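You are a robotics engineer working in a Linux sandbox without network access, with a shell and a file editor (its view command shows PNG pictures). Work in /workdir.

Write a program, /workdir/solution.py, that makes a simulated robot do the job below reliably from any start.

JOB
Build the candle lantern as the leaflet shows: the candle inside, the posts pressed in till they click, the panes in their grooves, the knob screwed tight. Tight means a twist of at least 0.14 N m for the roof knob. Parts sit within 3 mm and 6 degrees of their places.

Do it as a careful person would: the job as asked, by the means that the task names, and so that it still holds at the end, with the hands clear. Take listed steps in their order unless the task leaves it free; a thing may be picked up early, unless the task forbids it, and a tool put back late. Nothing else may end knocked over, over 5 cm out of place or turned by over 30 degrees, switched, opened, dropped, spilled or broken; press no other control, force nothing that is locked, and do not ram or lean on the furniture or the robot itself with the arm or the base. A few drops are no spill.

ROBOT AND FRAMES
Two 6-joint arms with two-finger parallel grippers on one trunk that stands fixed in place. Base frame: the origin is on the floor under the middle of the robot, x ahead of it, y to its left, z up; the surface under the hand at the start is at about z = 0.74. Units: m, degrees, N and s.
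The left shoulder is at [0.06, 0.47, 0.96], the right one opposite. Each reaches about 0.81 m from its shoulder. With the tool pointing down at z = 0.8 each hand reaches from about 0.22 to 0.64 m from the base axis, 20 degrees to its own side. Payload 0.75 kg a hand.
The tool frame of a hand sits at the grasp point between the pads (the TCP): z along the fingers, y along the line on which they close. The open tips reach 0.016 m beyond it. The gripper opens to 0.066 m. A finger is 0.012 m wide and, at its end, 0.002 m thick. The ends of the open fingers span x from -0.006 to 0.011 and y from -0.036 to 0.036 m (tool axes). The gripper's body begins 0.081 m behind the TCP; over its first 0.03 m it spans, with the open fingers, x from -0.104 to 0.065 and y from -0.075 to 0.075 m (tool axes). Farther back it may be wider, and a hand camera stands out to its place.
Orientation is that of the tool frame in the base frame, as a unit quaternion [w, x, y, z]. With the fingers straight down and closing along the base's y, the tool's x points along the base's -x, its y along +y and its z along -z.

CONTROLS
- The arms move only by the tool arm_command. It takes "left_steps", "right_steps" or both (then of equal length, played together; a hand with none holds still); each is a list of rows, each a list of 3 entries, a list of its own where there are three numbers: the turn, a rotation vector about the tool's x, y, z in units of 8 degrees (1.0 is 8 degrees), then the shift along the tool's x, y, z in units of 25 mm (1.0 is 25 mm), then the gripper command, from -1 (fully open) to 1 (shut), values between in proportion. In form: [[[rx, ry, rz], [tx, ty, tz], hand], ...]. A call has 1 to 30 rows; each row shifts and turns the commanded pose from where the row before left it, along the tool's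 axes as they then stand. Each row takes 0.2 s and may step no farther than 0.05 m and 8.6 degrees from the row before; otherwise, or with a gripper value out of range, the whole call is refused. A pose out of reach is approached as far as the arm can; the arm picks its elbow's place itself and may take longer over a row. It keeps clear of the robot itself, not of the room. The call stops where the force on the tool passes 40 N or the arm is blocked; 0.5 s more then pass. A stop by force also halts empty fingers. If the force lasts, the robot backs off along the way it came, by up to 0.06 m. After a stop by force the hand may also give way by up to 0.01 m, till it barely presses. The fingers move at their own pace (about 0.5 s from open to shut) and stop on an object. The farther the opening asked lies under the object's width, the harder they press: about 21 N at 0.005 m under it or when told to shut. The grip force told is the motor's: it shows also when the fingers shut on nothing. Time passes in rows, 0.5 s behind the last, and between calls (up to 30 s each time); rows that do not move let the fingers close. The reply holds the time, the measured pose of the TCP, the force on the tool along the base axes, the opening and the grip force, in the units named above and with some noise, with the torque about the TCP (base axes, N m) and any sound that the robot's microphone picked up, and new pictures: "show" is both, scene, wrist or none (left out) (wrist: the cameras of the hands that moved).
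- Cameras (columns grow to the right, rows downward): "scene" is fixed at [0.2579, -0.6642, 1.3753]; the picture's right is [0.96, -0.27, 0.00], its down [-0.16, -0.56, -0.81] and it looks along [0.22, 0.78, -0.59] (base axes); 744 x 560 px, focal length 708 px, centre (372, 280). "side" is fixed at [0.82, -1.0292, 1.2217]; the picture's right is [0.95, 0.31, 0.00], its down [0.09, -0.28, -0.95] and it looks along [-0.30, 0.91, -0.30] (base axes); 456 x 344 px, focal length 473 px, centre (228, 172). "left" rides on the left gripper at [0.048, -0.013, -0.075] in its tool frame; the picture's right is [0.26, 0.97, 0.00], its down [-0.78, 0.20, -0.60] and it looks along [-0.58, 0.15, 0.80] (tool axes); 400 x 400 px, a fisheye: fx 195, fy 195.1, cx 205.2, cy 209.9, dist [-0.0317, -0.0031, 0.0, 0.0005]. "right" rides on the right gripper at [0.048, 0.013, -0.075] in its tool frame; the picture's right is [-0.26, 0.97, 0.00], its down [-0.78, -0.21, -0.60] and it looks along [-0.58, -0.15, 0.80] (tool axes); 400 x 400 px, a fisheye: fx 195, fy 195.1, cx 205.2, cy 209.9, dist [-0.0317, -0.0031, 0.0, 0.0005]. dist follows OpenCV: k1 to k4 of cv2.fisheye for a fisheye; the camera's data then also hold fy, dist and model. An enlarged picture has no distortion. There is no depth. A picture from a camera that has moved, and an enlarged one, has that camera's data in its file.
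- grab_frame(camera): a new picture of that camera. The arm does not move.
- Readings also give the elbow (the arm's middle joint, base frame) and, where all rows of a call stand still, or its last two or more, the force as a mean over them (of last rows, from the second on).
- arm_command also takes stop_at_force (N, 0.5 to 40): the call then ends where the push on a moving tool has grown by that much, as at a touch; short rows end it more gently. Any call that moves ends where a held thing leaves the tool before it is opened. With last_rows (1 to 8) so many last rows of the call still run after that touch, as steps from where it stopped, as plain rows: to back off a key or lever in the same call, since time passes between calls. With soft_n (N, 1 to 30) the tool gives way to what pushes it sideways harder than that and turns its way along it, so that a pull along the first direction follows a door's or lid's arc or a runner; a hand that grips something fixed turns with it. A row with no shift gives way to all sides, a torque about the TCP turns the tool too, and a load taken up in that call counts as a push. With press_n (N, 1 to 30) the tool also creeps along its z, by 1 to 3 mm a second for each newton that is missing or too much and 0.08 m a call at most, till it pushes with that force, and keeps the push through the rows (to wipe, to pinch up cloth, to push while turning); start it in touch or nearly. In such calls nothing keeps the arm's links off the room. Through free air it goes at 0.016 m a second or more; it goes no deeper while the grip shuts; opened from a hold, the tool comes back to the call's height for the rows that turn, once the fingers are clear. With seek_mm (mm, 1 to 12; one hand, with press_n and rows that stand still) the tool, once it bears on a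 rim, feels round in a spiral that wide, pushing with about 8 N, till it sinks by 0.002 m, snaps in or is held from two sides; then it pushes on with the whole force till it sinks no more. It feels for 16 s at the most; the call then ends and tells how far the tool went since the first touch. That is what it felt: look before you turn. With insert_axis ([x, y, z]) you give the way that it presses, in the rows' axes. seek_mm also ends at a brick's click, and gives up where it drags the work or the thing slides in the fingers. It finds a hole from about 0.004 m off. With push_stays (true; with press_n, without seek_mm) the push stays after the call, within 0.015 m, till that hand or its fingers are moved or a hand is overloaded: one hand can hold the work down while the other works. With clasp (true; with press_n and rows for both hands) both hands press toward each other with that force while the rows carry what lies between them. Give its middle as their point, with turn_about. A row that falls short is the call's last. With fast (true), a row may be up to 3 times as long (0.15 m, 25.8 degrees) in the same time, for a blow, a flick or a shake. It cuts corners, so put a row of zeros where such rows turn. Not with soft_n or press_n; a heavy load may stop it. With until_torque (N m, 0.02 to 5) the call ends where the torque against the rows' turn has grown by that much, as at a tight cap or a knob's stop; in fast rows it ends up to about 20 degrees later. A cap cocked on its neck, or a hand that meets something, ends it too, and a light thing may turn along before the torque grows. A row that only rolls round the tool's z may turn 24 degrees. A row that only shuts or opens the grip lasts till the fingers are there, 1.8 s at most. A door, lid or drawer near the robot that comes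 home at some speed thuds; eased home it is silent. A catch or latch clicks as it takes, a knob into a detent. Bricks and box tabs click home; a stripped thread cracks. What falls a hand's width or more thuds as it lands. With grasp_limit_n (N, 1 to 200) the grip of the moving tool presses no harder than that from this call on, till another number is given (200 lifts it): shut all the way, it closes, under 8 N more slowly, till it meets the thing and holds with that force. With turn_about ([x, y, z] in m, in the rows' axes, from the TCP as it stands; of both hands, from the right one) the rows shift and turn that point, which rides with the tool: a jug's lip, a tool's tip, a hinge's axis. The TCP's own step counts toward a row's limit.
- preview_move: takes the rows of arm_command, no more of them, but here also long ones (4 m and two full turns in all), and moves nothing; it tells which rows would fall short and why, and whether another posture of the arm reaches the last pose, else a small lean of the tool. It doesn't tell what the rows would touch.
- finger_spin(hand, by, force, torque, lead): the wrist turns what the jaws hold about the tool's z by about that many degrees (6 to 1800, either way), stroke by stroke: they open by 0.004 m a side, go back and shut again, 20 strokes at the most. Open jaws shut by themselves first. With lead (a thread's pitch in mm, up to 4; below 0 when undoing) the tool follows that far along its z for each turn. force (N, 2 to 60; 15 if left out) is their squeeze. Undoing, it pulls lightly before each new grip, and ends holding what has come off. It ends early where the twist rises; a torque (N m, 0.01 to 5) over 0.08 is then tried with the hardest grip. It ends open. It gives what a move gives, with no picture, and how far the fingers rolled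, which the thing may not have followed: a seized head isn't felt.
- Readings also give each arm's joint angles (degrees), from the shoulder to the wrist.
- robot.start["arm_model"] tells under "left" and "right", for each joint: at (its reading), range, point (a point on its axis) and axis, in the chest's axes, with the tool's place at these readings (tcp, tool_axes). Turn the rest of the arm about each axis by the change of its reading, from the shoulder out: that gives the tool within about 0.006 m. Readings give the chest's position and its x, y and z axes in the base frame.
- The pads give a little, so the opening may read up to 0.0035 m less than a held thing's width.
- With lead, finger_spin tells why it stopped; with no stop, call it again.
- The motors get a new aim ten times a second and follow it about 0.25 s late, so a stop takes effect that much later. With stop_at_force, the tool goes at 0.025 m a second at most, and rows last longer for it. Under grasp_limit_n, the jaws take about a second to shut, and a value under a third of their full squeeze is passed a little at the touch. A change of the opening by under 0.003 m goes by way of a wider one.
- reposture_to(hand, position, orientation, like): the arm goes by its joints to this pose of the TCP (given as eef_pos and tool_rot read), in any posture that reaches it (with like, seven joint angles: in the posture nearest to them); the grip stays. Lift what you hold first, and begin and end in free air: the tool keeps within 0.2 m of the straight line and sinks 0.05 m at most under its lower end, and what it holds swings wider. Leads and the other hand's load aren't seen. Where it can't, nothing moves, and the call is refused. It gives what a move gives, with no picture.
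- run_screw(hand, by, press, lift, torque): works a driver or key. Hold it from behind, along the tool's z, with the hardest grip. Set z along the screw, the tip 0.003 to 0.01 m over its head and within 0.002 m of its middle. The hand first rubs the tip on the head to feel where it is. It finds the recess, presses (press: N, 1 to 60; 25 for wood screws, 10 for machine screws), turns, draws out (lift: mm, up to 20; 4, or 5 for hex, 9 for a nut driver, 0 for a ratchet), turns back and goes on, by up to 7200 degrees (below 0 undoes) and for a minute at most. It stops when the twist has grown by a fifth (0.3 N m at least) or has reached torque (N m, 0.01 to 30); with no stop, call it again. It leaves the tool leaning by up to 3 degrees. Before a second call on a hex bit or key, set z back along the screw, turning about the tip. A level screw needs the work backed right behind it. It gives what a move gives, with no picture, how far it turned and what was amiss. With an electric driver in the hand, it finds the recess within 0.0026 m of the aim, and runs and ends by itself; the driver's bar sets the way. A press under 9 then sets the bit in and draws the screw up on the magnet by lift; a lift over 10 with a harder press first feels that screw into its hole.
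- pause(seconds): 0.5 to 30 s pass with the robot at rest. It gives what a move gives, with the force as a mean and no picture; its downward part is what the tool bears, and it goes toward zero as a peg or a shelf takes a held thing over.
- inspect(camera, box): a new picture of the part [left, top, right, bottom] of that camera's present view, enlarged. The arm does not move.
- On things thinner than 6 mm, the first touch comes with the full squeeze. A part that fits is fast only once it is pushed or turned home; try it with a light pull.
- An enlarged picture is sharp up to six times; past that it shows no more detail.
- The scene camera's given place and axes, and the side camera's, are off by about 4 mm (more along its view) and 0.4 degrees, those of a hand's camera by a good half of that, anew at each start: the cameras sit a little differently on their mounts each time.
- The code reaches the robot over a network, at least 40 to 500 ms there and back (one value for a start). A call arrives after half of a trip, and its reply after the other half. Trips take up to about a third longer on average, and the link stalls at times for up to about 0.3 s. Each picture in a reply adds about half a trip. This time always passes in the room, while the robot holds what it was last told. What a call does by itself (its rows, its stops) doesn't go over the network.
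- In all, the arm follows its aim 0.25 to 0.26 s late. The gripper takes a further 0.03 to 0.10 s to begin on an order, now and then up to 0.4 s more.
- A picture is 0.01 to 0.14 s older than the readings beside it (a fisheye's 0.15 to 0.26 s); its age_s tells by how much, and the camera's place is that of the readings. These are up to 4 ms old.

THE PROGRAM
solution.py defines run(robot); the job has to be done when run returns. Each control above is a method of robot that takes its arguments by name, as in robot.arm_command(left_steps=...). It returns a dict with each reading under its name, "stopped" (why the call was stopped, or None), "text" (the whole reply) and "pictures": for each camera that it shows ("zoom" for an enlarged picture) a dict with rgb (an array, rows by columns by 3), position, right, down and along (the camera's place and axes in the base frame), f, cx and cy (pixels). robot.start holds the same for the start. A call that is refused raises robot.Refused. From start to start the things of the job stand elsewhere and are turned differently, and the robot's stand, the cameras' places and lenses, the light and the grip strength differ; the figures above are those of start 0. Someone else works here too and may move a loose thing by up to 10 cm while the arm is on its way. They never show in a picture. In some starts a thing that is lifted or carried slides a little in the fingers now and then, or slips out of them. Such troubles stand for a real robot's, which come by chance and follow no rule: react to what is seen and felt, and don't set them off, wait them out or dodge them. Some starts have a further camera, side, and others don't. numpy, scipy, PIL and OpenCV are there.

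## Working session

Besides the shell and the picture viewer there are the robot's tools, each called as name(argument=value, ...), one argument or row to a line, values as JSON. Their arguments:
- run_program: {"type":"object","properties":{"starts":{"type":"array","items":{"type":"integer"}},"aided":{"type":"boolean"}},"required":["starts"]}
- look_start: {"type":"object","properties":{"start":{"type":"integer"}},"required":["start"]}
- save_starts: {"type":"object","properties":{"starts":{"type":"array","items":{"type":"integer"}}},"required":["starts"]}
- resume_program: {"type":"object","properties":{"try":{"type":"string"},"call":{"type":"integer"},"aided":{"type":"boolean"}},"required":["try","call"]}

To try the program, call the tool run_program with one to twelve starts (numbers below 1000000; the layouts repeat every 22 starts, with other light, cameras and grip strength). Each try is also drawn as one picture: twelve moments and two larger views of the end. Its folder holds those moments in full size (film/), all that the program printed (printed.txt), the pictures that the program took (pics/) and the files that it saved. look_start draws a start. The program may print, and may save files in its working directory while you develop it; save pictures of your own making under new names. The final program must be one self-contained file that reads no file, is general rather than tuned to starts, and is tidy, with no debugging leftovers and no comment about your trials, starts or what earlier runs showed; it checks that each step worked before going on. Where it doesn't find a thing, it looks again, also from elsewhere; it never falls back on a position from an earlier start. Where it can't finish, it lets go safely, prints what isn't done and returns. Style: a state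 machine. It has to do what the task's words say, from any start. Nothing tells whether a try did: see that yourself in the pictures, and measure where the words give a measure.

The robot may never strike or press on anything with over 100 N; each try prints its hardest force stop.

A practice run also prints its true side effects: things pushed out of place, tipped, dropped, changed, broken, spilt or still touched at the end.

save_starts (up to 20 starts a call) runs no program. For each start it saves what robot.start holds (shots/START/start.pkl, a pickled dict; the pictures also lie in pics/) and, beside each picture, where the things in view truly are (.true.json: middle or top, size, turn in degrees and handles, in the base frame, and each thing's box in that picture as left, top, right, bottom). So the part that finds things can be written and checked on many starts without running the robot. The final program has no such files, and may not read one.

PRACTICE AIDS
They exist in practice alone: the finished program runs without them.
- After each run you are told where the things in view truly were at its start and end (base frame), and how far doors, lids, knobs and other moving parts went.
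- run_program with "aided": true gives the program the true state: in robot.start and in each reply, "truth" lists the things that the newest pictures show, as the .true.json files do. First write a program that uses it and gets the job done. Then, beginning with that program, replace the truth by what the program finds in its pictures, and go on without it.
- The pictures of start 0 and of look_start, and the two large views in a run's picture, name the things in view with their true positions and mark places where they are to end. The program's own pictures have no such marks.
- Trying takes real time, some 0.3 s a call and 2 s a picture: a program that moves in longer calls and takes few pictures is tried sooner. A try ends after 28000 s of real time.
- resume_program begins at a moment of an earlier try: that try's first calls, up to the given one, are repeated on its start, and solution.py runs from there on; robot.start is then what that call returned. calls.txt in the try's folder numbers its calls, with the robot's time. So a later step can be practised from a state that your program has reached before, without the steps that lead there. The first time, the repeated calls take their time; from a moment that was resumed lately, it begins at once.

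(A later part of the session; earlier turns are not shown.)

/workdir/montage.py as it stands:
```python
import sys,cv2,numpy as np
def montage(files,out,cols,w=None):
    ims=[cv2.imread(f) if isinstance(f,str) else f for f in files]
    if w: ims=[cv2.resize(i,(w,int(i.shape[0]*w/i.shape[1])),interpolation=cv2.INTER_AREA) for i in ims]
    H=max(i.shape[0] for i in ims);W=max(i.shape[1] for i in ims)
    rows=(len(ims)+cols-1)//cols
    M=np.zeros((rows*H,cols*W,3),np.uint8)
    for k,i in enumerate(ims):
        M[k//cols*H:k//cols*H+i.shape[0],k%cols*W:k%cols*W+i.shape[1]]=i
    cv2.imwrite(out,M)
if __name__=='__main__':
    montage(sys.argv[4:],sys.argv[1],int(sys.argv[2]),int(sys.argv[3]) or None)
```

```bash
cd /workdir && cat src/60_plan.py
```

```text
# ---------------------------------------------------------------- grasps and paths

class Grip:
    """How a part is held and set in (mm, degrees, N).

    width: across the pads; height: of the pinch on the part; depth: of the pinch along the fingers from the TCP;
    folds: the part's symmetry about its axis; play: how much wider the fingers open; sink: how far the part slides
    into its seat, under that push; spots: where it may be pinched; twists: of the pads against its faces;
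    lead: how far ahead of the spot leaning fingers stand, so that their low corners lie on it.
    """

    def __init__(self, width, height, depth, folds, play, sink=0, push=0, spots=((0, 0),), twists=(0,), steepest=40,
                 lead=0):
        self.width, self.height, self.depth, self.sink = width * MM, height * MM, depth * MM, sink * MM
        self.push, self.lead = push, lead * MM
        self.turns = np.arange(folds) * 2 * math.pi / folds
        self.pitches = np.arange(0, steepest + 1, 10) * DEG
        self.ways = [pose((x * MM, y * MM, 0), rot_z(twist * DEG)) for x, y in spots for twist in twists]
        self.opening = min(FULL_OPENING, self.width + play * MM)

    def holds(self, opening):
        return max(0.8 * MM, self.width - 4.5 * MM) < opening < self.width + 3 * MM

    def tool(self, pitch, way):
        """The tool's pose in the part's frame."""
        corner = max(0.0, self.depth - 0.009) * math.sin(pitch)
        reach = self.depth + max(0.0, pitch - 40 * DEG) * 0.015
        ahead = self.lead if pitch else 0.0
        return way @ pose((ahead, 0, self.height + corner), pointing(0, pitch)) @ pose((0, 0, -reach))


ROUND = 18
GRIPS = {
    "socket": Grip(46, 12.5, 12, ROUND, play=14, sink=RECESS_DEPTH, push=6),
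    "candle": Grip(39, 42, 2, ROUND, play=18, sink=13, push=6, steepest=50),
    "post": Grip(18, 72, 2, 4, play=12, sink=TENON, push=14),
    "pane": Grip(3, 84, 2, 2, play=15, sink=POST_TOP, push=5, spots=((0, 0), (8, 0), (16, 0))),
    "frame": Grip(22, 7.5, 11, 4, play=14, sink=9, push=8, spots=((0, -44), (0, 44))),
    "roof": Grip(34, 46, 8, 4, play=18, sink=SPIGOT, push=7, twists=(0, 45)),
    "knob": Grip(26.6, 14.5, 8, ROUND, play=16, sink=9, push=4, steepest=50),
}
HANDLES = {
    "base": Grip(42.3, 20.5, 16, 4, play=12, push=6, spots=((0, -44.85), (0, 44.85)), lead=5),
    "post": Grip(18, 56, 2, 4, play=12, steepest=20),
    "pane": Grip(3, 56, 6, 2, play=13),
}


class Carry:
    """A planned move of a part: the arm, the tool's pose in the part's frame, and where the part is to go."""

    def __init__(self, merit, thing, grip, arm, grasp, goal):
        self.merit, self.thing, self.grip, self.arm, self.grasp, self.goal = merit, thing, grip, arm, grasp, goal


def spun(T, angle):
    return T @ pose(R=rot_z(angle))


def best_stance(arm, tools, rise, opening, obstacles, above=0.0):
    """Of the tool poses, the one with the most reach to spare and room around it, up to rise above it.

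    Returns its merit, from 0 to 1, and its number, or None if none has a merit above the given one.
    """
    ranked = []
    for k, T in enumerate(tools):
        slack = min(arm.slack(T), arm.slack(lifted(T, rise)))
        if slack > 0:
            sideways = abs(arm.joints(T)[5]) / math.pi
            ranked.append((min(1.0, 0.3 + slack / (28 * DEG)) * (1 - 0.25 * sideways ** 2), k))
    best = None
    for ease, k in sorted(ranked, reverse=True):
        room = 1.0
        for height in (0.0, 0.025, 0.06):
            if ease * room > above:
                hand = arm.hand_solids(lifted(tools[k], height), opening)
                room = min(room, (clearance(hand[:2], obstacles) + 0.001) / 0.012,
                           (min(clearance(hand[2:], obstacles), *room_clearance(hand[2:])) - 0.003) / 0.016)
        if ease * room > above:
            above, best = ease * room, (ease * room, k)
    return best


def plan_carry(world, arms, thing, goals, sink=0.0, pitches=None, beside=(), drag=False):
    """The best way to take the thing to one of the goals; beside are things that the fingers may come near.

    With drag, the thing is a handle: it keeps its turn, and what it stands in comes along.
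    """
    grip = (HANDLES if drag else GRIPS)[thing.kind]
    here = world.solids([thing, *beside])
    there = world.solids([*world.members(thing.root), *beside]) if drag else here
    best = None
    for pitch in grip.pitches if pitches is None else pitches:
        for arm in arms:
            for way in grip.ways:
                liking = 1 - 0.5 * pitch - 10 * way[0, 3]
                tool = grip.tool(pitch, way)
                grasps = [spun(np.eye(4), angle) @ tool for angle in grip.turns]
                for choice in np.arange(len(grasps)).reshape((-1, 1) if drag else (1, -1)):
                    floor = (best.merit if best else 0.03) / liking
                    take = best_stance(arm, [thing.T @ grasps[k] for k in choice], 0.03, grip.opening, here, floor)
                    if take is None:
                        continue
                    ends = [spun(goal, angle) for goal in goals for angle in grip.turns[choice]]
                    leave = best_stance(arm, [end @ tool for end in ends], sink + 0.02, grip.opening, there, floor)
                    if leave is not None:
                        k = choice[take[1]]
                        best = Carry(min(take[0], leave[0]) * liking, thing, grip, arm, grasps[k],
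                                     spun(ends[leave[1]], -grip.turns[k]))
    return best


def within_reach(arm, T):
    """T, drawn toward the shoulder as far as the arm needs."""
    for _ in range(60):
        q = arm.joints(T)
        if q[2] > JOINT_LOW[2] and q[1] < JOINT_HIGH[1]:
            break
        T = shifted(T, unit((arm.shoulder[:3, 3] - T[:3, 3]) * (1, 1, 0)) * 0.004)
    return T


def plan_path(world, arm, goal, pace):
    """Joint angles that lead up, over and down to goal, no higher than the things in the way demand."""
    start = arm.tool
    held = [thing for thing in world.things if thing.root.parent is arm]
    obstacles = world.solids(held)

    def room(T):
        bodies = arm.hand_solids(T, arm.asked if not held else arm.opening)
        bodies += [(thing.shape, T @ inv(start) @ thing.T) for thing in held]
        return min(clearance(bodies, obstacles), *room_clearance(bodies))

    needed = min(0.03, 0.9 * max(room(start), 0.01), 0.9 * max(room(goal), 0.01))
    best = None
    for height in np.arange(min(start[2, 3], goal[2, 3]), 1.13, 0.025):
        up, down = (within_reach(arm, lifted(T, max(0.0, height - T[2, 3]))) for T in (start, goal))
        first, last = arm.joints(up), arm.joints(down)
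        count = 1 + int(max(norm(up[:3, 3] - down[:3, 3]) / pace, np.abs(last - first).max() / (4 * pace)))
        shares = (1 - np.cos(np.linspace(0, math.pi, count + 3)[1:])) / 4 + np.linspace(0, 0.5, count + 3)[1:]
        over = [first + (last - first) * share for share in shares]
        spare = 1.0
        for q, share in zip(over, shares):
            far = min(share, 1 - share) * norm(up[:3, 3] - down[:3, 3])
            spare = min(spare, room(arm.tool_at(q)) - min(0.03, needed + 0.3 * far))
            if spare < (best[0] if best else -1.0):
                break
        else:
            best = (spare, arm.line(start, up, pace) + over + arm.line(down, goal, 0.6 * pace))
            if spare >= 0:
                break
    return best[1] if best else arm.line(start, goal, 0.6 * pace)


# ---------------------------------------------------------------- laying out the work

SHOULDERS = np.array([[0.06, 0.47], [0.06, -0.47]])
UPRIGHT_REACH = 0.551
RACK_SHIFT, RACK_TURN = 0.037, 21 * DEG
ASIDE_COSTS = {"socket": 1.0, "candle": 1.2, "knob": 0.7, "frame": 2.2, "roof": 3.5}
HAUL_COST, BARRED = 1.3, 100.0


class Haul:
    """A way (x, y, yaw) on which to drag a thing over the table, and the parts that stand on it."""

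    def __init__(self, thing, way, blockers, cost):
        self.thing, self.way, self.blockers, self.cost = thing, way, blockers, cost
        self.stays = np.allclose(way[0], way[-1])
        self.goal = on_table(way[-1])
        self.carry = None


def footprint(thing):
    return apply(thing.T, np.vstack([thing.shape.points[::4], thing.shape.corners]))[:, :2]


def gaps(places, shape, thing):
    if np.linalg.norm(places[..., :2] - thing.T[:2, 3], axis=-1).min() > shape.radius + thing.shape.radius + 0.04:
        return np.full(places.shape[:-1], 0.04)
    return box_distances(places, shape, footprint(thing)).min(-1)


def edge_spare(world, places, shape):
    """How far the shape at each place keeps from the table's near edge."""
    hx, hy, _ = shape.corners.max(0)
    return places[..., 0] - hx * np.abs(np.cos(places[..., 2])) - hy * np.abs(np.sin(places[..., 2])) - world.edge


def wrist_distance(centres, yaws):
    """How far from the left shoulder the wrist is when a pane that stands so is held with a fair lean."""
    lean = 0.085 * np.stack([np.cos(yaws), np.sin(yaws)], axis=-1)
    return np.minimum(*(np.linalg.norm(centres + side * lean - SHOULDERS[0], axis=-1) for side in (-1, 1)))


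def reach_cost(spare, ample):
    return np.maximum(ample - spare, 0) / 0.016 + np.maximum(0.004 - spare, 0) / 0.002


def site_costs(world, places, leeway=0.0):
    """How hard it is for the arms to build with the base at each place."""
    xy, yaw = places[..., :2], places[..., 2]
    left, right = (np.linalg.norm(xy - shoulder, axis=-1) for shoulder in SHOULDERS)
    spare = [UPRIGHT_REACH - np.minimum(left, right), 0.695 - right, edge_spare(world, places, SHAPES["base"]) + 0.024]
    for a in yaw + np.arange(4).reshape(-1, *[1] * yaw.ndim) * math.pi / 2:
        spare.append(0.57 - wrist_distance(xy + POST_SPAN * MM * np.stack([np.sin(a), -np.cos(a)], axis=-1), a))
    return reach_cost(np.min(spare, axis=0) + leeway, 0.028) + 3.0 * (left > UPRIGHT_REACH + leeway)


def ranked_hauls(world, thing, ends, bows, costs, room):
    """The cheapest hauls along bowed ways to those ends. The first end is where the thing stands."""
    start = place_of(thing.T)
    share = np.linspace(0, 1, 9)[:, None, None]
    across = (ends - start)[:, [1, 0, 2]] * (1, -1, 0) * bows[:, None]
    ways = (start + (ends - start) * share + across * 4 * share * (1 - share)).transpose(1, 0, 2)
    moves = np.arange(len(ends)) > 0
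    costs = costs + moves * (HAUL_COST + np.abs(bows) + 3 * np.linalg.norm((ends - start) * (1, 1, 0.1), axis=1))
    blocked = {}
    for other in world.roots():
        if other is not thing:
            near = gaps(ways, thing.shape, other)
            blocked[other] = moves & ((near.min(1) < np.minimum(0.012, near[:, 0] - 0.002)) | (near[:, -1] < room))
            costs += np.where(blocked[other], ASIDE_COSTS.get(other.kind, BARRED),
                              moves * np.maximum(2.2 * room - near[:, -1], 0) * 15)
    return [Haul(thing, ways[k], [other for other in blocked if blocked[other][k]], costs[k])
            for k in np.argsort(costs)[:30] if k == 0 or costs[k] < BARRED]


def base_hauls(world):
    """Ways to sites where the left hand can stand upright over the lantern and both hands reach it."""
    base = world.one("base")
    start = place_of(base.T)
    grid = np.array(np.meshgrid(np.arange(0.31, 0.48, 0.01), np.arange(-0.09, 0.16, 0.01),
                                start[2] + np.arange(-45, 46, 15) * DEG, np.arange(-0.3, 0.31, 0.15))).reshape(4, -1).T
    grid = grid[site_costs(world, grid[:, :3]) % 3.0 < 1.0]
    grid = np.vstack([np.r_[start, 0], grid[site_costs(world, grid[:, :3]) < 4.0]])
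    costs = site_costs(world, grid[:, :3], leeway=0.007 * (np.arange(len(grid)) == 0))
    return ranked_hauls(world, base, grid[:, :3], grid[:, 3], costs, 0.017)


def rack_ends(world, rack, shifts, turns):
    """Where the rack stands, and places that it may take: those so shifted and turned from its home."""
    start, home = place_of(rack.T), place_of(rack.home)
    ends = np.array([(x, y, turn_) for x, y in shifts for turn_ in turns]) + home
    ends[:, 2] = start[2] + wrap(ends[:, 2] - start[2])
    return np.vstack([start, ends[edge_spare(world, ends, rack.shape) > -0.012]]), home


def pane_rack_hauls(world):
    """Ways that bring the farthest pane in the rack within the left arm's reach."""
    rack = world.one("pane rack")
    steps = np.arange(-0.036, 0.037, 0.006)
    ends, home = rack_ends(world, rack, [(x, y) for x in steps for y in steps if math.hypot(x, y) < RACK_SHIFT],
                           np.linspace(-RACK_TURN, RACK_TURN, 15))
    across = np.stack([-np.sin(ends[:, 2]), np.cos(ends[:, 2])], axis=-1)
    spare = np.min([np.ones(len(ends))] + [0.592 - wrist_distance(ends[:, :2] + across * pane.local[1, 3], ends[:, 2])
                                           for pane in world.children(rack)], axis=0)
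    strays = np.square(np.c_[ends[:, :2] - home[:2], wrap(ends[:, 2] - home[2])] / (RACK_SHIFT, RACK_SHIFT, RACK_TURN))
    costs = reach_cost(spare, 0.024) + 0.3 * strays.sum(1)
    return ranked_hauls(world, rack, ends, np.zeros(len(ends)), costs, 0.005)


def post_rack_hauls(world):
    """Shifts of the post rack, ranked by how well they make room for the base and the pane rack."""
    rack, base = world.one("post rack"), world.one("base")
    if apart(rack.T, rack.home) > RACK_SHIFT / 2:
        return []
    shifts = [RACK_SHIFT * np.array([math.cos(a), math.sin(a)]) for a in np.arange(12) * math.pi / 6]
    ends, _ = rack_ends(world, rack, shifts, [0.0])
    hauls = ranked_hauls(world, rack, ends, np.zeros(len(ends)), np.zeros(len(ends)), 0.008)
    before, least = (rack.T, base.T), math.inf
    for haul in hauls:
        if haul.cost + HAUL_COST < least:
            rack.put(haul.goal)
            site = base_hauls(world)[0]
            base.put(site.goal)
            haul.cost += site.cost + pane_rack_hauls(world)[0].cost
            least = min(least, haul.cost)
            rack.put(before[0])
            base.put(before[1])
        else:
            haul.cost = math.inf
    return sorted(hauls, key=lambda haul: haul.cost)


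def plan_haul(world, arms, hauls):
    """The first of the hauls for which a hand finds a good hold; None if staying is better."""
    for haul in hauls:
        if haul.stays:
            break
        thing = haul.thing
        carries = [plan_carry(world, arms, handle, [haul.goal @ inv(thing.T) @ handle.T], beside=haul.blockers, drag=True)
                   for handle in ([thing] if thing.kind == "base" else world.children(thing))]
        haul.carry = max(filter(None, carries), key=lambda carry: carry.merit, default=None)
        if haul.carry and haul.carry.merit > 0.15:
            return haul
    return None


def free_spots(world, thing, kept=None):
    """Poses on bare table with finger room for the thing, off the way of a haul that is to be kept free."""
    half = thing.shape.corners[:, :2].max()
    places = np.array(np.meshgrid(np.arange(world.edge + 0.012 + half, 0.64, 0.02), np.arange(half - 0.26, 0.45, 0.02),
                                  [yaw_of(thing.T)])).reshape(3, -1).T
    others = [other for other in world.roots() if other is not thing]
    free = np.all([gaps(places, thing.shape, other) > 0.02 for other in others], axis=0)
    ways = [(other.shape, place_of(other.T)[None]) for other in others]
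    for shape, way in ways + ([(kept.thing.shape, kept.way)] if kept else []):
        free &= box_distances(way, shape, places).min(0) > half + 0.03
    return [on_table(place) for place in places[free]]


def plan_relay(world, arms, thing, spots):
    """A carry to one of the spots, the earlier in the list the better."""
    best = None
    for arm in arms:
        near = [T for T in spots if apart(T, arm.shoulder) < 0.68]
        for first in range(0, min(len(near), 60), 6):
            carry = plan_carry(world, [arm], thing, near[first:first + 6])
            if carry and (best is None or carry.merit > best.merit + 0.05):
                best = carry
            if carry and carry.merit > 0.5 - first / 60:
                break
    return best


def plan_aside(world, arms, thing, kept=None):
    """A carry to a free spot nearby from which the thing can be taken again."""
    def detour(T):
        return apart(T, thing.T) + 3 * max(0.0, min(apart(T, arm.shoulder) for arm in arms) - 0.56)
    return plan_relay(world, arms, thing, sorted(free_spots(world, thing, kept), key=detour))


def plan_handover(world, arms, thing, taker):
    """A carry to a free spot where the taker gets a better hold of the thing."""
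    base = world.one("base")
    spots = sorted((T for T in free_spots(world, thing) if apart(T, thing.T) > 0.03),
                   key=lambda T: apart(T, thing.T) + 3 * max(0.0, 0.17 - apart(T, base.T)))
    for reach in (0.56, 0.67):
        carry = plan_relay(world, arms, thing, [T for T in spots if 0.25 < apart(T, taker.shoulder) < reach])
        if carry:
            return carry
    return None
```

```bash
cd /workdir && cat src/10_geometry.py src/30_vision.py
```

```text
import math

import cv2
import numpy as np
from scipy.spatial import ConvexHull, cKDTree
from scipy.spatial.transform import Rotation

MM = 0.001
DEG = math.pi / 180
UP = np.array([0.0, 0.0, 1.0])
TABLE = 0.74


# ---------------------------------------------------------------- geometry

def norm(v):
    return float(np.linalg.norm(v))


def unit(v):
    return np.asarray(v, float) / max(norm(v), 1e-12)


def wrap(angle, period=2 * math.pi):
    return (angle + period / 2) % period - period / 2


def turn(vector):
    return cv2.Rodrigues(np.array(vector, float))[0]


def turn_vector(R):
    skew = np.array([R[2, 1] - R[1, 2], R[0, 2] - R[2, 0], R[1, 0] - R[0, 1]]) / 2
    cosine = (np.trace(R) - 1) / 2
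    if cosine < -0.9:
        return Rotation.from_matrix(R).as_rotvec()
    return unit(skew) * math.atan2(norm(skew), cosine)


def rot_x(a):
    c, s = math.cos(a), math.sin(a)
    return np.array([[1.0, 0, 0], [0, c, -s], [0, s, c]])


def rot_y(a):
    c, s = math.cos(a), math.sin(a)
    return np.array([[c, 0, s], [0, 1.0, 0], [-s, 0, c]])


def rot_z(a):
    c, s = math.cos(a), math.sin(a)
    return np.array([[c, -s, 0], [s, c, 0], [0, 0, 1.0]])


def pose(p=(0, 0, 0), R=None):
    T = np.eye(4)
    T[:3, 3] = p
    if R is not None:
        T[:3, :3] = R
    return T


def upright(x, y, z, yaw=0.0):
    return pose((x, y, z), rot_z(yaw))


def inv(T):
    return pose(-T[:3, :3].T @ T[:3, 3], T[:3, :3].T)


def apply(T, points):
    return np.asarray(points) @ T[:3, :3].T + T[:3, 3]


def shifted(T, shift):
    return pose(T[:3, 3] + shift, T[:3, :3])


def lifted(T, height):
    return shifted(T, UP * height)


def nudged(T, step):
    """T shifted by step[:3] and turned by step[3:], both along its own axes."""
    return T @ pose(step[:3], turn(step[3:]))


def gap(A, B):
    """The step that nudges A into B."""
    D = inv(A) @ B
    return np.r_[D[:3, 3], turn_vector(D[:3, :3])]


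def adjoint(T):
    """Carries a small step along T's own axes over to the frame in which T is given."""
    A = np.kron(np.eye(2), T[:3, :3])
    A[:3, 3:] = np.cross(T[:3, 3], T[:3, :3].T).T
    return A


def yaw_of(T):
    return math.atan2(T[1, 0] - T[0, 1], T[0, 0] + T[1, 1])


def lean_of(T):
    return math.acos(min(1.0, max(-1.0, T[2, 2])))


def apart(A, B):
    return norm(A[:2, 3] - B[:2, 3])


# ---------------------------------------------------------------- pictures and edge fitting

EDGE_TRUST = 0.5
WIDTHS = np.array([0.6, 0.45, 0.35])


class View:
    """A picture with its lens; T is the camera's pose (x right, y down, z along the view)."""

    def __init__(self, data):
        self.rgb = np.ascontiguousarray(data["rgb"])
        self.height, self.width = self.rgb.shape[:2]
        self.f = np.array([data["f"], data.get("fy", data["f"])])
        self.centre = np.array([data["cx"], data["cy"]]) - 0.5
        self.dist = data.get("dist") if data.get("model") == "fisheye" else None
        axes = np.array([data["right"], data["down"], data["along"]], float).T
        self.T = pose(data["position"], Rotation.from_matrix(axes).as_matrix())
        self.tone = cv2.GaussianBlur(np.sqrt(self.rgb.astype(np.float32) + 12) * 16, (0, 0), 0.7)
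        self.blockers = []
        self.owner = self.q = None
        self._slopes = {}

    def _bent(self, theta):
        k, t2 = self.dist, theta * theta
        return theta * (1 + t2 * (k[0] + t2 * (k[1] + t2 * (k[2] + t2 * k[3]))))

    def pixels(self, local):
        """Pixels of points given in the camera's frame."""
        if self.dist is None:
            return local[..., :2] / np.maximum(local[..., 2:], 1e-4) * self.f + self.centre
        r = np.maximum(np.hypot(local[..., :1], local[..., 1:2]), 1e-9)
        return local[..., :2] / r * self._bent(np.arctan2(r, local[..., 2:])) * self.f + self.centre

    def project(self, points):
        return self.pixels(apply(inv(self.T), points))

    def rays(self, pixels):
        xy = (np.asarray(pixels, float) - self.centre) / self.f
        z = np.ones_like(xy[..., :1])
        if self.dist is not None:
            r = np.maximum(np.linalg.norm(xy, axis=-1, keepdims=True), 1e-9)
            theta = r.copy()
            for _ in range(6):
                theta += r - self._bent(theta)
            xy, z = xy / r * np.sin(theta), np.cos(theta)
        return np.concatenate([xy, z], axis=-1) @ self.T[:3, :3].T

    def on_level(self, pixels, z):
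        rays = self.rays(pixels)
        return self.T[:3, 3] + rays * (z - self.T[2, 3]) / np.minimum(rays[..., 2:], -1e-3)

    def shows(self, pixels, margin=4):
        ok = ((pixels > margin) & (pixels < (self.width - 1 - margin, self.height - 1 - margin))).all(axis=-1)
        if self.dist is not None:
            ok &= np.linalg.norm(pixels - self.centre, axis=-1) < 0.49 * self.width
        return ok

    def box(self, points):
        """A box of the picture's proportions, within the picture, round those points."""
        pixels, size = self.project(points), np.array([self.width, self.height])
        share = np.clip(((pixels.max(0) - pixels.min(0) + 16) / size).max(), 1 / 6, 0.95 if self.dist is None else 0.7)
        corner = np.clip((pixels.max(0) + pixels.min(0) - share * size) / 2, 0, (1 - share) * size)
        return [int(a) for a in np.r_[corner, corner + share * size]]

    def slopes(self, blur):
        """The colour gradient's structure tensor (xx, xy, yy) at that blur."""
        if blur not in self._slopes:
            smooth = cv2.GaussianBlur(self.tone, (0, 0), blur)
            gx, gy = (cv2.Sobel(smooth, cv2.CV_32F, *d) * (0.125 * math.hypot(blur, 1)) for d in ((1, 0), (0, 1)))
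            self._slopes[blur] = np.dstack([(gx * gx).sum(2), (gx * gy).sum(2), (gy * gy).sum(2)])
        return self._slopes[blur]


class Outline:
    """The edge points of some bodies that a view shows, in the frame of the group that they form."""

    def __init__(self, view, group, T, others=()):
        eye = view.T[:3, 3]
        placed = [(shape, T @ local) for shape, local in group]
        columns = []
        for k, (shape, local) in enumerate(group):
            points, tangents, weights, ids = shape.samples(apply(inv(T @ local), eye))
            columns.append((apply(local, points), tangents @ local[:3, :3].T, weights, ids + 10000 * k))
        self.view = view
        self.points, self.tangents, self.weights, self.ids = (np.concatenate(c) for c in zip(*columns))
        world = apply(T, self.points)
        keep = view.shows(view.project(world)) & (apply(inv(view.T), world)[:, 2] > 0.01)
        for shape, where in placed + [body for body in others if not body[0].clear] + view.blockers:
            back = inv(where)
            keep[keep] = ~shape.hides(apply(back, world[keep]), apply(back, eye))
        self._keep(keep)
        self.lay(T)
        self._keep(self.stretch > 0.2 * view.f[0] / np.linalg.norm(apply(T, self.points) - eye, axis=1))
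        self.lay(T)

    def _keep(self, keep):
        self.points, self.tangents, self.weights, self.ids = (
            a[keep] for a in (self.points, self.tangents, self.weights, self.ids))

    def __len__(self):
        return len(self.points)

    def at(self, T):
        return self.view.project(apply(T, self.points))

    def lay(self, T):
        self.pixels = self.at(T)
        along = self.view.project(apply(T, self.points + self.tangents * 1e-4)) - self.pixels
        self.stretch = np.linalg.norm(along, axis=1) / 1e-4
        self.along = along / np.maximum(self.stretch, 1e-9)[:, None] / 1e-4
        self.normals = self.along[:, ::-1] * (1, -1)

    def crowding(self, limit=2.5):
        """True where another edge runs alongside within so many pixels, so that the two blur together."""
        pairs = cKDTree(self.pixels).query_pairs(10, output_type="ndarray")
        a, b = pairs.T
        close = ((self.ids[a] != self.ids[b]) & (np.abs((self.along[a] * self.along[b]).sum(1)) > 0.95)
                 & (np.abs(((self.pixels[a] - self.pixels[b]) * self.normals[a]).sum(1)) < limit))
        crowded = np.zeros(len(self), bool)
        crowded[a[close]] = crowded[b[close]] = True
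        return crowded

    def scores(self, poses, blur):
        """How well the picture's edges match the outline at each of the poses, from 0 to 1."""
        if len(self) < 5:
            return np.zeros(len(poses))
        every = slice(None, None, 1 + len(self) // 260)
        local = inv(self.view.T) @ np.asarray(poses)
        pixels = self.view.pixels(self.points[every] @ local[:, :3, :3].transpose(0, 2, 1) + local[:, None, :3, 3])
        u = np.clip(np.rint(pixels[..., 0]).astype(int), 0, self.view.width - 1)
        v = np.clip(np.rint(pixels[..., 1]).astype(int), 0, self.view.height - 1)
        s = self.view.slopes(blur)[v, u]
        nx, ny = self.normals[every].T
        across = np.maximum(s[..., 0] * nx * nx + 2 * s[..., 1] * nx * ny + s[..., 2] * ny * ny, 0)
        total = s[..., 0] + s[..., 2] + 1e-6
        size = np.sqrt(across)
        return (size / (size + 6) * (across / total) ** 3) @ self.weights[every] / self.weights[every].sum()

    def find_edges(self, reach, floor=2.0):
        """For each point, the offsets along its normal and the strengths of the clearest edges nearby."""
        steps = np.arange(-reach - 1.5, reach + 1.6, 0.5)
        line = self.pixels[:, None] + steps[:, None] * self.normals[:, None]
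        profile = 0
        for side in (-1.5, 0, 1.5):
            grid = (line + side * self.along[:, None]).astype(np.float32)
            profile = profile + cv2.remap(self.view.tone, grid, None, cv2.INTER_CUBIC,
                                          borderMode=cv2.BORDER_REPLICATE) / 3
        slope = np.linalg.norm(profile[:, 2:] - profile[:, :-2], axis=2)
        before, here, after = slope[:, :-2], slope[:, 1:-1], slope[:, 2:]
        peak = (here >= before) & (here > after) & (here > floor)
        offsets = steps[2:-2] + 0.25 * (after - before) / np.maximum(2 * here - before - after, 1e-6)
        strengths = np.where(peak, here, 0)
        best = np.argsort(-strengths, axis=1)[:, :4]
        return np.take_along_axis(offsets, best, 1), np.take_along_axis(strengths, best, 1)


class Evidence:
    """The picture's edges near an outline, and the step toward them that they ask of the group."""

    def __init__(self, outline, reach):
        self.outline = outline
        self.weights = outline.weights * np.where(outline.crowding(), 0.3, 1.0)
        self.offsets, self.strengths = outline.find_edges(reach)

    def weigh(self, T, width):
        """Gives the information, the pull, and the weight of the points that lie on an edge."""
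        o = self.outline
        camera = inv(o.view.T) @ T
        local = apply(camera, o.points)
        now = o.view.pixels(local)
        across = np.stack([((o.view.pixels(local + axis * 1e-5) - now) * o.normals).sum(1) / 1e-5
                           for axis in camera[:3, :3].T], axis=1)
        J = np.hstack([across, np.cross(o.points, across)])
        misses = self.offsets - ((now - o.pixels) * o.normals).sum(1)[:, None]
        likely = self.strengths / (self.strengths + 8) * np.exp(-0.5 * (misses / width) ** 2)
        share = likely / (likely.sum(1, keepdims=True) + 0.06) * self.weights[:, None] * EDGE_TRUST
        hits = self.weights @ ((np.abs(misses) < 1.0) & (self.strengths > 0)).any(1)
        return J.T @ (J * share.sum(1)[:, None]), J.T @ (share * misses).sum(1), hits


class Fit:
    """A fitted pose, the number of outline points in view, the share of them on edges, and how clear these are."""

    def __init__(self, T, count=0, support=0.0, match=0.0):
        self.T, self.count, self.support, self.match = T, count, support, match


def refine(views, group, T, spread, others=(), prior=None, reaches=(6, 4, 2.5, 2)):
    """Fits a rigid group's pose to the edges. spread: how far it may lie from prior, along its own axes."""
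    prior = T if prior is None else prior
    stiffness = np.diag(1 / np.square(spread))
    for reach in reaches:
        outlines = [Outline(view, group, T, others) for view in views]
        found = [Evidence(outline, reach) for outline in outlines if len(outline) >= 5]
        if not found:
            return Fit(T)
        for width in WIDTHS * reach:
            information, pull, hits = (sum(column) for column in zip(*(e.weigh(T, width) for e in found)))
            T = nudged(T, np.linalg.solve(information + stiffness, pull + stiffness @ gap(T, prior)))
    return Fit(T, sum(len(e.weights) for e in found), hits / sum(e.weights.sum() for e in found),
               mean_scores(outlines, [T], 1)[0])


def mean_scores(outlines, poses, blur):
    return sum(o.scores(poses, blur) * len(o) for o in outlines) / max(sum(len(o) for o in outlines), 1)


def sweep(views, group, T, radius, step, yaws=(0.0,), others=(), blur=1.5):
    """The best match of the outline among level shifts and turns of T, and its score."""
    span = np.arange(-radius, radius + 1e-9, step)
    shifts = np.array([(x, y, 0) for x in span for y in span if math.hypot(x, y) < radius + step / 2])
    best = (-1.0, T)
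    for yaw in yaws:
        start = pose(T[:3, 3], rot_z(yaw) @ T[:3, :3])
        poses = np.repeat(start[None], len(shifts), axis=0)
        poses[:, :3, 3] += shifts
        scores = mean_scores([Outline(view, group, start, others) for view in views], poses, blur)
        if scores.max() > best[0]:
            best = (scores.max(), poses[scores.argmax()])
    return best[1], best[0]
```

```bash
cd /workdir && cat src/20_shapes.py; cat dev/dv.py; ls runs | tail -20
```

```text
# ---------------------------------------------------------------- the parts' shapes

class Shape:
    """Edges, round flanks and convex solids of a part. Given in mm, kept in m; z is up from its seat."""

    def __init__(self, spacing=3.0, clear=False):
        self.spacing, self.clear = spacing, clear
        self.corners = np.zeros((0, 3))
        self.points = np.zeros((0, 3))
        self.tangents = np.zeros((0, 3))
        self.weights = np.zeros(0)
        self.ids = np.zeros(0, int)
        self.flanks = []
        self.solids = []
        self.middle, self.radius = np.zeros(3), 0.0

    def _edge(self, points, tangents, weight):
        self.ids = np.r_[self.ids, np.full(len(points), len(self.ids))]
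        self.points = np.vstack([self.points, points * MM])
        self.tangents = np.vstack([self.tangents, tangents])
        self.weights = np.r_[self.weights, np.full(len(points), weight)]

    def line(self, a, b, weight=1.0, trim=1.0, spacing=None):
        a, b = np.array(a, float), np.array(b, float)
        length = norm(b - a)
        count = max(2, round((length - 2 * trim) / (spacing or self.spacing)) + 1)
        along = np.linspace(trim, length - trim, count)[:, None]
        self._edge(a + unit(b - a) * along, np.tile(unit(b - a), (count, 1)), weight)

    def rectangle(self, hx, hy, z, at=(0, 0), **how):
        corners = [(at[0] + sx * hx, at[1] + sy * hy, z) for sx, sy in CORNERS]
        for k in range(4):
            self.line(corners[k - 1], corners[k], **how)

    def circle(self, radius, z, at=(0, 0), weight=1.0):
        count = max(12, round(2 * math.pi * radius / self.spacing))
        a = np.arange(count) * 2 * math.pi / count
        self._edge(np.c_[at[0] + radius * np.cos(a), at[1] + radius * np.sin(a), np.full(count, z)],
                   np.c_[-np.sin(a), np.cos(a), np.zeros(count)], weight)

    def flank(self, radius, low, high, at=(0, 0), weight=1.0):
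        heights = np.linspace(low, high, max(3, round((high - low) / self.spacing) + 1))
        self.flanks.append((np.array(at) * MM, radius * MM, heights * MM, weight))

    def hull(self, corners):
        corners = np.array(corners, float) * MM
        self.solids.append(np.unique(ConvexHull(corners).equations.round(7), axis=0))
        self.corners = np.vstack([self.corners, corners])
        self.middle = (self.corners.min(0) + self.corners.max(0)) / 2
        self.radius = np.linalg.norm(self.corners - self.middle, axis=1).max()

    def block(self, hx, hy, low, high, at=(0, 0)):
        self.hull([(at[0] + sx * hx, at[1] + sy * hy, z) for sx, sy in CORNERS for z in (low, high)])

    def drum(self, radius, low, high):
        self.hull([(radius * math.cos(a), radius * math.sin(a), z)
                   for a in np.arange(12) * math.pi / 6 for z in (low, high)])

    def samples(self, eye):
        """Edge points with tangents, weights and edge numbers; round flanks as seen from eye."""
        parts = [(self.points, self.tangents, self.weights, self.ids)]
        for k, (at, radius, heights, weight) in enumerate(self.flanks):
            d = eye[:2] - at
            if norm(d) > 1.05 * radius:
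                for side in (-1, 1):
                    a = math.atan2(d[1], d[0]) + side * math.acos(radius / norm(d))
                    xy = at + radius * np.array([math.cos(a), math.sin(a)])
                    n = len(heights)
                    parts.append((np.c_[np.tile(xy, (n, 1)), heights], np.tile(UP, (n, 1)),
                                  np.full(n, weight), np.full(n, -4 * k - side - 2)))
        return [np.concatenate(column) for column in zip(*parts)]

    def hides(self, points, eye):
        """Which points lie behind one of the solids, seen from eye."""
        hidden = np.zeros(len(points), bool)
        rays = eye - points
        share = np.clip(((self.middle - points) * rays).sum(1) / (rays * rays).sum(1), 0, 1)
        if not (np.linalg.norm(points + share[:, None] * rays - self.middle, axis=1) < self.radius).any():
            return hidden
        for planes in self.solids:
            depth = points @ planes[:, :3].T + planes[:, 3] + 0.15 * MM
            rate = rays @ planes[:, :3].T
            rate[np.abs(rate) < 1e-12] = 1e-12
            t = -depth / rate
            enter = np.where(rate < 0, t, 0).max(axis=1)
            leave = np.where(rate > 0, t, 1).min(axis=1)
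            hidden |= np.maximum(enter, 0) < np.minimum(leave, 1)
        return hidden

    def distance(self, points):
        """How near the nearest of the points comes to the solids, at the least."""
        if not len(points):
            return 1.0
        return min((points @ planes[:, :3].T + planes[:, 3]).max(axis=1).min() for planes in self.solids)


CORNERS = ((1, 1), (-1, 1), (-1, -1), (1, -1))
POST_SPAN = 44.0
BASE_TOP = 24.0
RECESS_DEPTH = 4.0
SOCKET_FLOOR = 3.0
POST_TOP = 102.0
TENON = 12.0
FRAME_TOP = 12.0
SPIGOT = 7.0
CHIMNEY_TOP = 55.0
STUD_TOP = 64.0
KNOB_TOP = 23.0
RACK_SPAN = 30.0
RACK_TOP = 20.0
SLOTS = (-60.0, -20.0, 20.0, 60.0)
SLOT_FLOOR = 6.0


def base_shape():
    s = Shape(4.0)
    s.rectangle(66, 66, BASE_TOP, trim=7)
    s.rectangle(66, 66, 0, trim=7, weight=0.4)
    s.circle(23.7, BASE_TOP)
    for sx, sy in CORNERS:
        s.rectangle(5.3, 5.3, BASE_TOP, (sx * POST_SPAN, sy * POST_SPAN), trim=2, spacing=2)
    s.block(66, 62, 0, BASE_TOP)
    s.block(62, 66, 0, BASE_TOP)
    return s


def socket_shape():
    s = Shape(2.5)
    s.circle(23, 16)
    s.circle(21.4, 16, weight=0.5)
    s.circle(23, 0.3, weight=0.7)
    s.flank(23, 2, 14)
    s.drum(23.3, 0, 15.6)
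    return s


def candle_shape():
    s = Shape(2.5)
    s.circle(18, 62, weight=0.7)
    s.circle(19.5, 60.6, weight=0.5)
    s.circle(19.5, 1, weight=0.7)
    s.flank(19.5, 4, 58)
    s.drum(19.7, 0, 60.6)
    return s


def post_shape():
    s = Shape(4.0)
    for sx, sy in CORNERS:
        s.line((9 * sx, 9 * sy, 0), (9 * sx, 9 * sy, POST_TOP), trim=3)
        s.block(3.4, 3.4, 0, POST_TOP, (5.6 * sx, 5.6 * sy))
        for a, b in ((9, 2.2), (2.2, 9)):
            s.line((a * sx, b * sy, 0), (a * sx, b * sy, POST_TOP - 8), trim=3)
        for z, inner in ((0, 2.2), (POST_TOP, 3.4)):
            s.line((9 * sx, inner * sy, z), (9 * sx, 9 * sy, z), spacing=1.5)
            s.line((inner * sx, 9 * sy, z), (9 * sx, 9 * sy, z), spacing=1.5)
    s.block(5, 5, 0, POST_TOP)
    s.flank(3, POST_TOP + 1.5, POST_TOP + 6.5)
    return s


def pane_shape():
    """The pane stands along x; y is through the glass."""
    s = Shape(2.0, clear=True)
    corners = [(38.5, 0), (38.5, 100), (-38.5, 100), (-38.5, 0)]
    for (x0, z0), (x1, z1) in zip(corners, corners[1:] + corners[:1]):
        s.line((x0, -1.5, z0), (x0, 1.5, z0), trim=0.8, spacing=0.35)
        for y in (-1.5, 1.5):
            s.line((x0, y, z0), (x1, y, z1), trim=1.5)
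    s.block(38.5, 1.5, 0, 100)
    return s


def frame_shape():
    s = Shape(3.5)
    for z, weight in ((FRAME_TOP, 1.0), (0, 0.5)):
        s.rectangle(55, 55, z, trim=6, weight=weight)
        s.rectangle(33, 33, z, trim=2, weight=weight)
    for sx, sy in CORNERS:
        s.circle(3.7, FRAME_TOP, (sx * POST_SPAN, sy * POST_SPAN))
    for side in (-44, 44):
        s.block(11, 52, 0, FRAME_TOP, (side, 0))
        s.block(52, 11, 0, FRAME_TOP, (0, side))
    return s


def roof_shape():
    s = Shape(3.5)
    eaves, ridge = SPIGOT + 3.5, 33.5
    s.rectangle(58, 58, eaves, trim=3)
    s.rectangle(58, 58, SPIGOT, trim=3, weight=0.5)
    s.rectangle(19.7, 19.7, ridge, trim=3, weight=0.4)
    for sx, sy in CORNERS:
        s.line((58 * sx, 58 * sy, eaves), (19.7 * sx, 19.7 * sy, ridge), trim=4, weight=0.6)
    s.circle(16.2, CHIMNEY_TOP - 0.4, weight=0.4)
    s.flank(17, ridge + 2, CHIMNEY_TOP - 3, weight=0.6)
    s.flank(3, CHIMNEY_TOP + 1.5, STUD_TOP - 2)
    s.circle(2.4, STUD_TOP - 0.3, weight=0.4)
    s.hull([(h * sx, h * sy, z) for sx, sy in CORNERS for h, z in ((58, SPIGOT), (58, eaves), (19.7, ridge))])
    s.drum(17, ridge, CHIMNEY_TOP - 1)
    return s


def knob_shape():
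    s = Shape(2.0)
    s.circle(13.3, 19.3)
    s.circle(11, 21.9, weight=0.5)
    s.circle(13.3, 9.7)
    s.circle(9, 0.3, weight=0.4)
    s.flank(13.3, 11, 18)
    s.drum(13.5, 9.7, 19.3)
    s.drum(11.2, 18, 21.9)
    s.drum(9, 0, 10)
    return s


def post_rack_shape():
    s = Shape(4.0)
    s.rectangle(52, 52, RACK_TOP, trim=7)
    s.rectangle(52, 52, 0, trim=7, weight=0.5)
    s.block(52, 48, 0, RACK_TOP)
    s.block(48, 52, 0, RACK_TOP)
    return s


def pane_rack_shape():
    """The slots run along x."""
    s = Shape(4.0)
    s.rectangle(52, 78, 24, trim=7)
    s.rectangle(52, 78, 0, trim=7, weight=0.5)
    for y in SLOTS:
        for side in (-2, 2):
            s.line((-40, y + side, 24), (40, y + side, 24), trim=3, weight=0.6, spacing=6)
    s.block(52, 74, 0, 24)
    s.block(48, 78, 0, 24)
    return s


def finger_shape(side):
    """One finger in the tool's axes, its pad at y = 0."""
    s = Shape()
    rings = ((17, -7, 10, 3), (-42, -14, 25, 24), (-72, -18, 27, 26))
    s.hull([(x, side * y, z) for z, back, front, thick in rings for x in (back, front) for y in (-0.5, thick)])
    s.hull([(x, side * y, z) for x in (15, 33) for y in (2, 23) for z in (-43, -66)])
    return s


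def palm_shape():
    """The fingers' rail, the bracket behind it and the wrist, in the tool's axes."""
    s = Shape()
    s.block(29, 76, -97, -73, (3, 0))
    s.block(42, 26, -140, -96, (-66, 0))
    s.block(36, 36, -230, -97)
    return s


def lens_shape(side):
    s = Shape()
    s.block(13, 13, -95, -69, (54, -13 * side))
    return s


FINGERS = {side: finger_shape(side) for side in (-1, 1)}
LENSES = {side: lens_shape(side) for side in (-1, 1)}
PALM = palm_shape()
SHAPES = {"base": base_shape(), "socket": socket_shape(), "candle": candle_shape(), "post": post_shape(),
          "pane": pane_shape(), "frame": frame_shape(), "roof": roof_shape(), "knob": knob_shape(),
          "post rack": post_rack_shape(), "pane rack": pane_rack_shape()}
import glob,json,pickle,os,sys
for _f in sorted(glob.glob('/workdir/src/[1-8]*.py')): exec(compile(open(_f).read(),_f,'exec'))
np.set_printoptions(precision=4,suppress=True,linewidth=200)
sys.path.insert(0,'/workdir')
from montage import montage
def load(p):
    p=p[:-4] if p.endswith('.png') else p
    d=json.load(open(p+'.json'));d['rgb']=cv2.imread(p+'.png')[:,:,::-1].copy();return View(d)
NAMES={'lantern base':'base','candle socket':'socket','red pillar candle':'candle','amber glass pane':'pane','top frame':'frame','lantern roof':'roof','lantern post':'post','roof knob':'knob','post rack':'post rack','pane rack':'pane rack'}
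def truth_of(things):
    out={}
    for t in things:
        if t['name'] in NAMES:
            n=NAMES[t['name']];z=t['foot_top_z'][0]+(TENON*MM if n=='post' else 0)
            out.setdefault(n,[]).append(upright(t['centre'][0],t['centre'][1],z,t['yaw']*DEG))
    return out
def truth(s):
    L=[]
    for f in glob.glob(f'/workdir/shots/{s}/pics/*.true.json'):
        for t in json.load(open(f))['things']:
            if not any(t['name']==u['name'] and t['centre']==u['centre'] for u in L): L.append(t)
    return truth_of(L)
def G(n): return [(SHAPES[n],np.eye(4))]
def draw(view,items,scale=2,others=(),crop=False):
    im=cv2.resize(view.rgb[:,:,::-1],None,fx=scale,fy=scale,interpolation=cv2.INTER_CUBIC);allp=[]
    for k,(g,T) in enumerate(items):
        o=Outline(view,g,T,list(others)+[(s,T2@l) for j,(g2,T2) in enumerate(items) if j!=k for s,l in g2])
        for p in o.pixels:
            q=(p+0.5)*scale-0.5;allp.append(q);cv2.circle(im,tuple(np.rint(q*16).astype(int)),16,[(255,255,0),(0,255,0),(255,0,255),(255,80,80)][k%4],-1,cv2.LINE_AA,4)
    if crop and allp:
        a=np.maximum(np.min(allp,0)-25,0).astype(int);b=(np.max(allp,0)+25).astype(int);im=im[a[1]:b[1],a[0]:b[0]]
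    return im
def show(T): return f"[{T[0,3]*1000:.1f} {T[1,3]*1000:.1f} {T[2,3]*1000:.1f}] yaw {yaw_of(T)/DEG:.1f} lean {np.round(T[:2,2]/DEG,1)}"
def grid(view,g,T,r=0.02,st=0.001,blur=1.5,yaws=(0,)):
    a=np.arange(-r,r+1e-9,st);best=None
    for y in yaws:
        T0=T@pose(R=rot_z(y*DEG));P=np.array([shifted(T0,(x,yy,0)) for x in a for yy in a]);s=Outline(view,g,T0).scores(P,blur)
        if best is None or s.max()>best[0]: best=(s.max(),P[s.argmax()])
    return best[1]
class FakeRobot:
    def __init__(s,start): s.start=pickle.load(open(f'/workdir/shots/{start}/start.pkl','rb'))
def world_from(tr,noise=0,rng=np.random.default_rng(0)):
    w=World();common=np.r_[rng.normal(0,3*noise,2),0]
    def nz(T): return nudged(shifted(T,common),np.r_[rng.normal(0,noise,2),0,0,0,rng.normal(0,noise*8)])
    for n in tr:
        if n not in('post','pane'): w.one(n).put(nz(pose((*tr[n][0][:2,3],TABLE),tr[n][0][:3,:3])));w.one(n).home=w.one(n).T
    w.edge=.255
    return w
def fmt(g): return f"{np.round(g[:3]*1000,2)} {np.round(g[3:]/DEG,2)}"
def state(run,n):
    class U(pickle.Unpickler):
        def persistent_load(s,pid): return SHAPES[pid[1]] if pid[0]=="shape" else globals()[pid[1]]
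    return U(open(f'/workdir/runs/{run}/state_{n}.pkl','rb')).load()
def data(p):
    p=p[:-4] if p.endswith('.png') else p
    d=json.load(open(p+'.json'));d['rgb']=cv2.imread(p+'.png')[:,:,::-1].copy();return d
def machine():
    g=globals();src=''.join(l for l in open('/workdir/src/90_machine.py') if not l.rstrip().endswith('#D'));exec(compile(src,'90','exec'),g)
def pics(run,cam=None):
    """pictures in order of the calls that took them"""
    return [f for f in sorted(glob.glob(f'/workdir/runs/{run}/pics/*.png')) if cam is None or cam in os.path.basename(f)]
030_start32
030_start37
030_start41
030_start44
031_start15
031_start16
031_start3
031_start4
031_start5
031_start6
031_start7
031_start8
032_start15
032_start16
032_start3
032_start4
032_start5
032_start6
032_start7
032_start8
```

```bash
cd /workdir && grep -n "plan knob" runs/032_start4/log.txt | head; awk '/plan knob seat/{f=1} f' runs/032_start4/log.txt | cut -c1-170 | head -90
```

```text
313:  plan knob table 0.42 left [613.7 109.5 761.4] yaw -56.4 lean [ 15.9 -23.9] -> [589.3 336.8 761.4] yaw -56.4 lean [ 15.9 -23.9]
327:  plan knob seat 0.85 left [592.5 331.2 762.5] yaw 0.0 lean [0. 0.] -> [361.7 60.8 948.5] yaw 180.0 lean [0. 0.]
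379:  plan knob seat 1.0 left [361.1 60.7 949.1] yaw 180.0 lean [0. 0.] -> [361.1 60.7 948.5] yaw -90.0 lean [0. 0.]
  plan knob seat 0.85 left [592.5 331.2 762.5] yaw 0.0 lean [0. 0.] -> [361.7 60.8 948.5] yaw 180.0 lean [0. 0.]
  track knob 0.94 0.73 97 [ 1.46 -0.35 -0.01] [-0. -0. -0.]
  others pane rack 0.94/0.79/86/1
  pinch knob miss [-1.1 -0.2  0. ] opening 26.1
  hold 0.86 0.6 89 [ 0.69 -0.25  0.13] [-0.01 -0.13 -0.  ] 26.1
-- carry #427 t=761.1
-- align #429 t=771.4
  track base 0.96 0.69 211 [0.76 0.6  0.07] [-0.04  0.01  0.67]
  hold 0.83 0.57 88 [ 1.62 -0.75  0.01] [-0.01 -0.17 -0.  ] 26.1
  track base 0.96 0.69 165 [-0.17  0.27  0.07] [-0.02  0.01  0.03]
  hold 0.85 0.6 89 [ 1.6  -0.62 -0.15] [-0.01 -0.14 -0.  ] 26.1
  aligned 0.28 [-0.47  0.14 -0.23] off [-0.18 -0.46 15.23] [ 0.01  0.1  -0.04]
-- insert #439 t=783.9
  lower 6.0 push 4: [-0.64 -0.31  5.52] [-0.15  0.1  -0.09] [ 2.7 -4.5  9.5] 26.1
-- screw #440 t=786.5
  stroke False q5 159 0.01 [ 1.2 -2.2  6.4] 25.7
  track base 0.91 0.64 195 [-0.92  0.18  0.21] [-0.02  0.02 -0.16]
  knob 0.94 0.66 108 [-0.16 -0.12  5.87] [ 0.12 -0.15 -0.  ]
  centred [-0.4 -0.3 -1.1]
  stroke False q5 159 -0.01 [ 1.5 -2.8 -0.6] 26.8
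  track base 0.95 0.68 191 [ 0.44 -1.11  0.14] [-0.02  0.01 -1.6 ]
  knob 0.96 0.65 106 [-0.07 -0.08  4.61] [ 0.12 -0.11  0.  ]
  centred [-0.1 -0.5 -0.9]
  stroke False q5 159 -0.01 [-0.1  0.8  0. ] 25.9
  track base 0.96 0.68 193 [-0.32 -0.22  0.17] [-0.01  0.01 -0.07]
  knob 0.93 0.66 107 [-0.08 -0.09  3.73] [ 0.12 -0.11 -0.  ]
  centred [ 0.4 -0.1  0.5]
  stroke False q5 159 0.06 [ 3.6 -5.7  5.1] 26.7
  track base 0.94 0.68 190 [ 0.29 -0.44  0.14] [-0.01  0.01  0.98]
  knob 0.95 0.67 106 [-0.2  -0.15  2.99] [ 0.13 -0.17 -0.  ]
  centred [ 0.3 -0.5 -0.6]
  stroke False q5 159 -0.01 [ 2.2 -3.2  0.1] 26.0
  track base 0.94 0.68 194 [0.01 0.34 0.15] [-0.    0.02  0.04]
  knob 0.95 0.65 106 [-0.17 -0.15  1.72] [ 0.1  -0.18 -0.  ]
  centred [ 0.5 -0.2  1.7]
  stroke False q5 159 0.03 [ 1.2 -0.7 -0.3] 26.4
  track base 0.94 0.68 194 [ 0.16 -0.16  0.12] [-0.01  0.01 -0.8 ]
  knob 0.94 0.68 106 [-0.15 -0.07  1.26] [ 0.1  -0.14 -0.  ]
  centred [-0.3  0.6 -0.9]
  stroke False q5 160 0.09 [ 3.4 -3.8  0.2] 23.7
  track base 0.94 0.67 197 [-1.54  1.05  0.2 ] [-0.01  0.02  1.26]
  knob 0.9 0.67 108 [-0.12 -0.12  0.56] [ 0.1  -0.13 -0.  ]
  centred [-0.4  0.2 -0.7]
   #488 arm_command: stopped in row 7 (left hand): the held thing left the tool; the commanded pose is now the measured one
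screw: the left arm stopped in row 7 (left hand): the held thing left the tool; the commanded pose is now the measured one
== state 488 recover t=892.5 cpu=40
  !!TRUTH roof d=13 dz=-1 tilt=6 at [0.369, 0.052, 0.91]; candle d=4 dz=2 tilt=2 at [0.364, 0.059, 0.797]; knob d=17 dz=4 tilt=6 at [0.373, 0.05, 0.945]; post d=6 dz=4 ti
  review base 0.56 4030 [ 0.64 -0.69  0.21] [0.25 0.11 0.77]
  review post rack 0.67 257 [-0.03  0.74 -0.04] [ 0.01  0.01 -0.  ]
  review pane rack 0.61 1355 [ 0.39 -0.11  0.21] [-0.01  0.   -0.06]
== state 508 decide t=934.5 cpu=40
-- fetch #509 t=934.5
  plan knob seat 1.0 left [361.1 60.7 949.1] yaw 180.0 lean [0. 0.] -> [361.1 60.7 948.5] yaw -90.0 lean [0. 0.]
  track base 0.95 0.71 341 [-0.02 -0.7  -0.2 ] [-0.01 -0.01 -0.3 ]
  others post rack 0.97/0.61/115/0, pane rack 0.99/0.66/284/0
  pinch knob miss [-0.   0.4  0.3] opening 25.8
  hold 0.91 0.65 84 [-0.78  0.26  0.32] [ 0.   -0.04  0.  ] 25.7
-- carry #518 t=956.0
-- align #520 t=964.6
  track base 0.27 0.22 209 [ 4.68 -6.01 -0.01] [  0.01   0.01 -13.22]
align: the base is not where it was
== state 521 recover t=964.6 cpu=41
  !!TRUTH roof d=4 dz=28 tilt=0 at [0.365, 0.06, 0.931]
-- carry #522 t=964.6
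-- align #523 t=967.6
  track base 0.3 0.23 211 [ 4.82 -6.91  0.01] [  0.    -0.   -14.62]
align: the base is not where it was
== state 524 recover t=967.6 cpu=41
  !!TRUTH roof d=5 dz=28 tilt=0 at [0.366, 0.059, 0.931]
-- carry #525 t=967.6
-- align #526 t=970.5
  track base 0.28 0.21 195 [ 2.65 -4.1  -0.04] [ 0.01 -0.   -8.74]
align: the base is not where it was
== state 527 recover t=970.5 cpu=41
  !!TRUTH roof d=5 dz=26 tilt=0 at [0.366, 0.059, 0.929]
-- carry #528 t=970.5
-- align #529 t=973.5
  track base 0.27 0.2 197 [ 3.12 -4.53 -0.02] [ 0.   -0.01 -8.96]
align: the base is not where it was
== state 530 recover t=973.5 cpu=41
  !!TRUTH roof d=5 dz=29 tilt=0 at [0.366, 0.059, 0.932]
-- carry #531 t=973.5
-- align #532 t=976.5
  track base 0.24 0.26 215 [ 5.4  -6.95  0.02] [ -0.    -0.01 -16.08]
align: the base is not where it was
== state 533 recover t=976.5 cpu=42
  !!TRUTH roof d=4 dz=28 tilt=0 at [0.365, 0.06, 0.932]
-- carry #534 t=976.5
-- align #535 t=979.5
  track base 0.26 0.22 215 [ 5.81 -7.01  0.01] [ -0.01  -0.01 -14.77]
```

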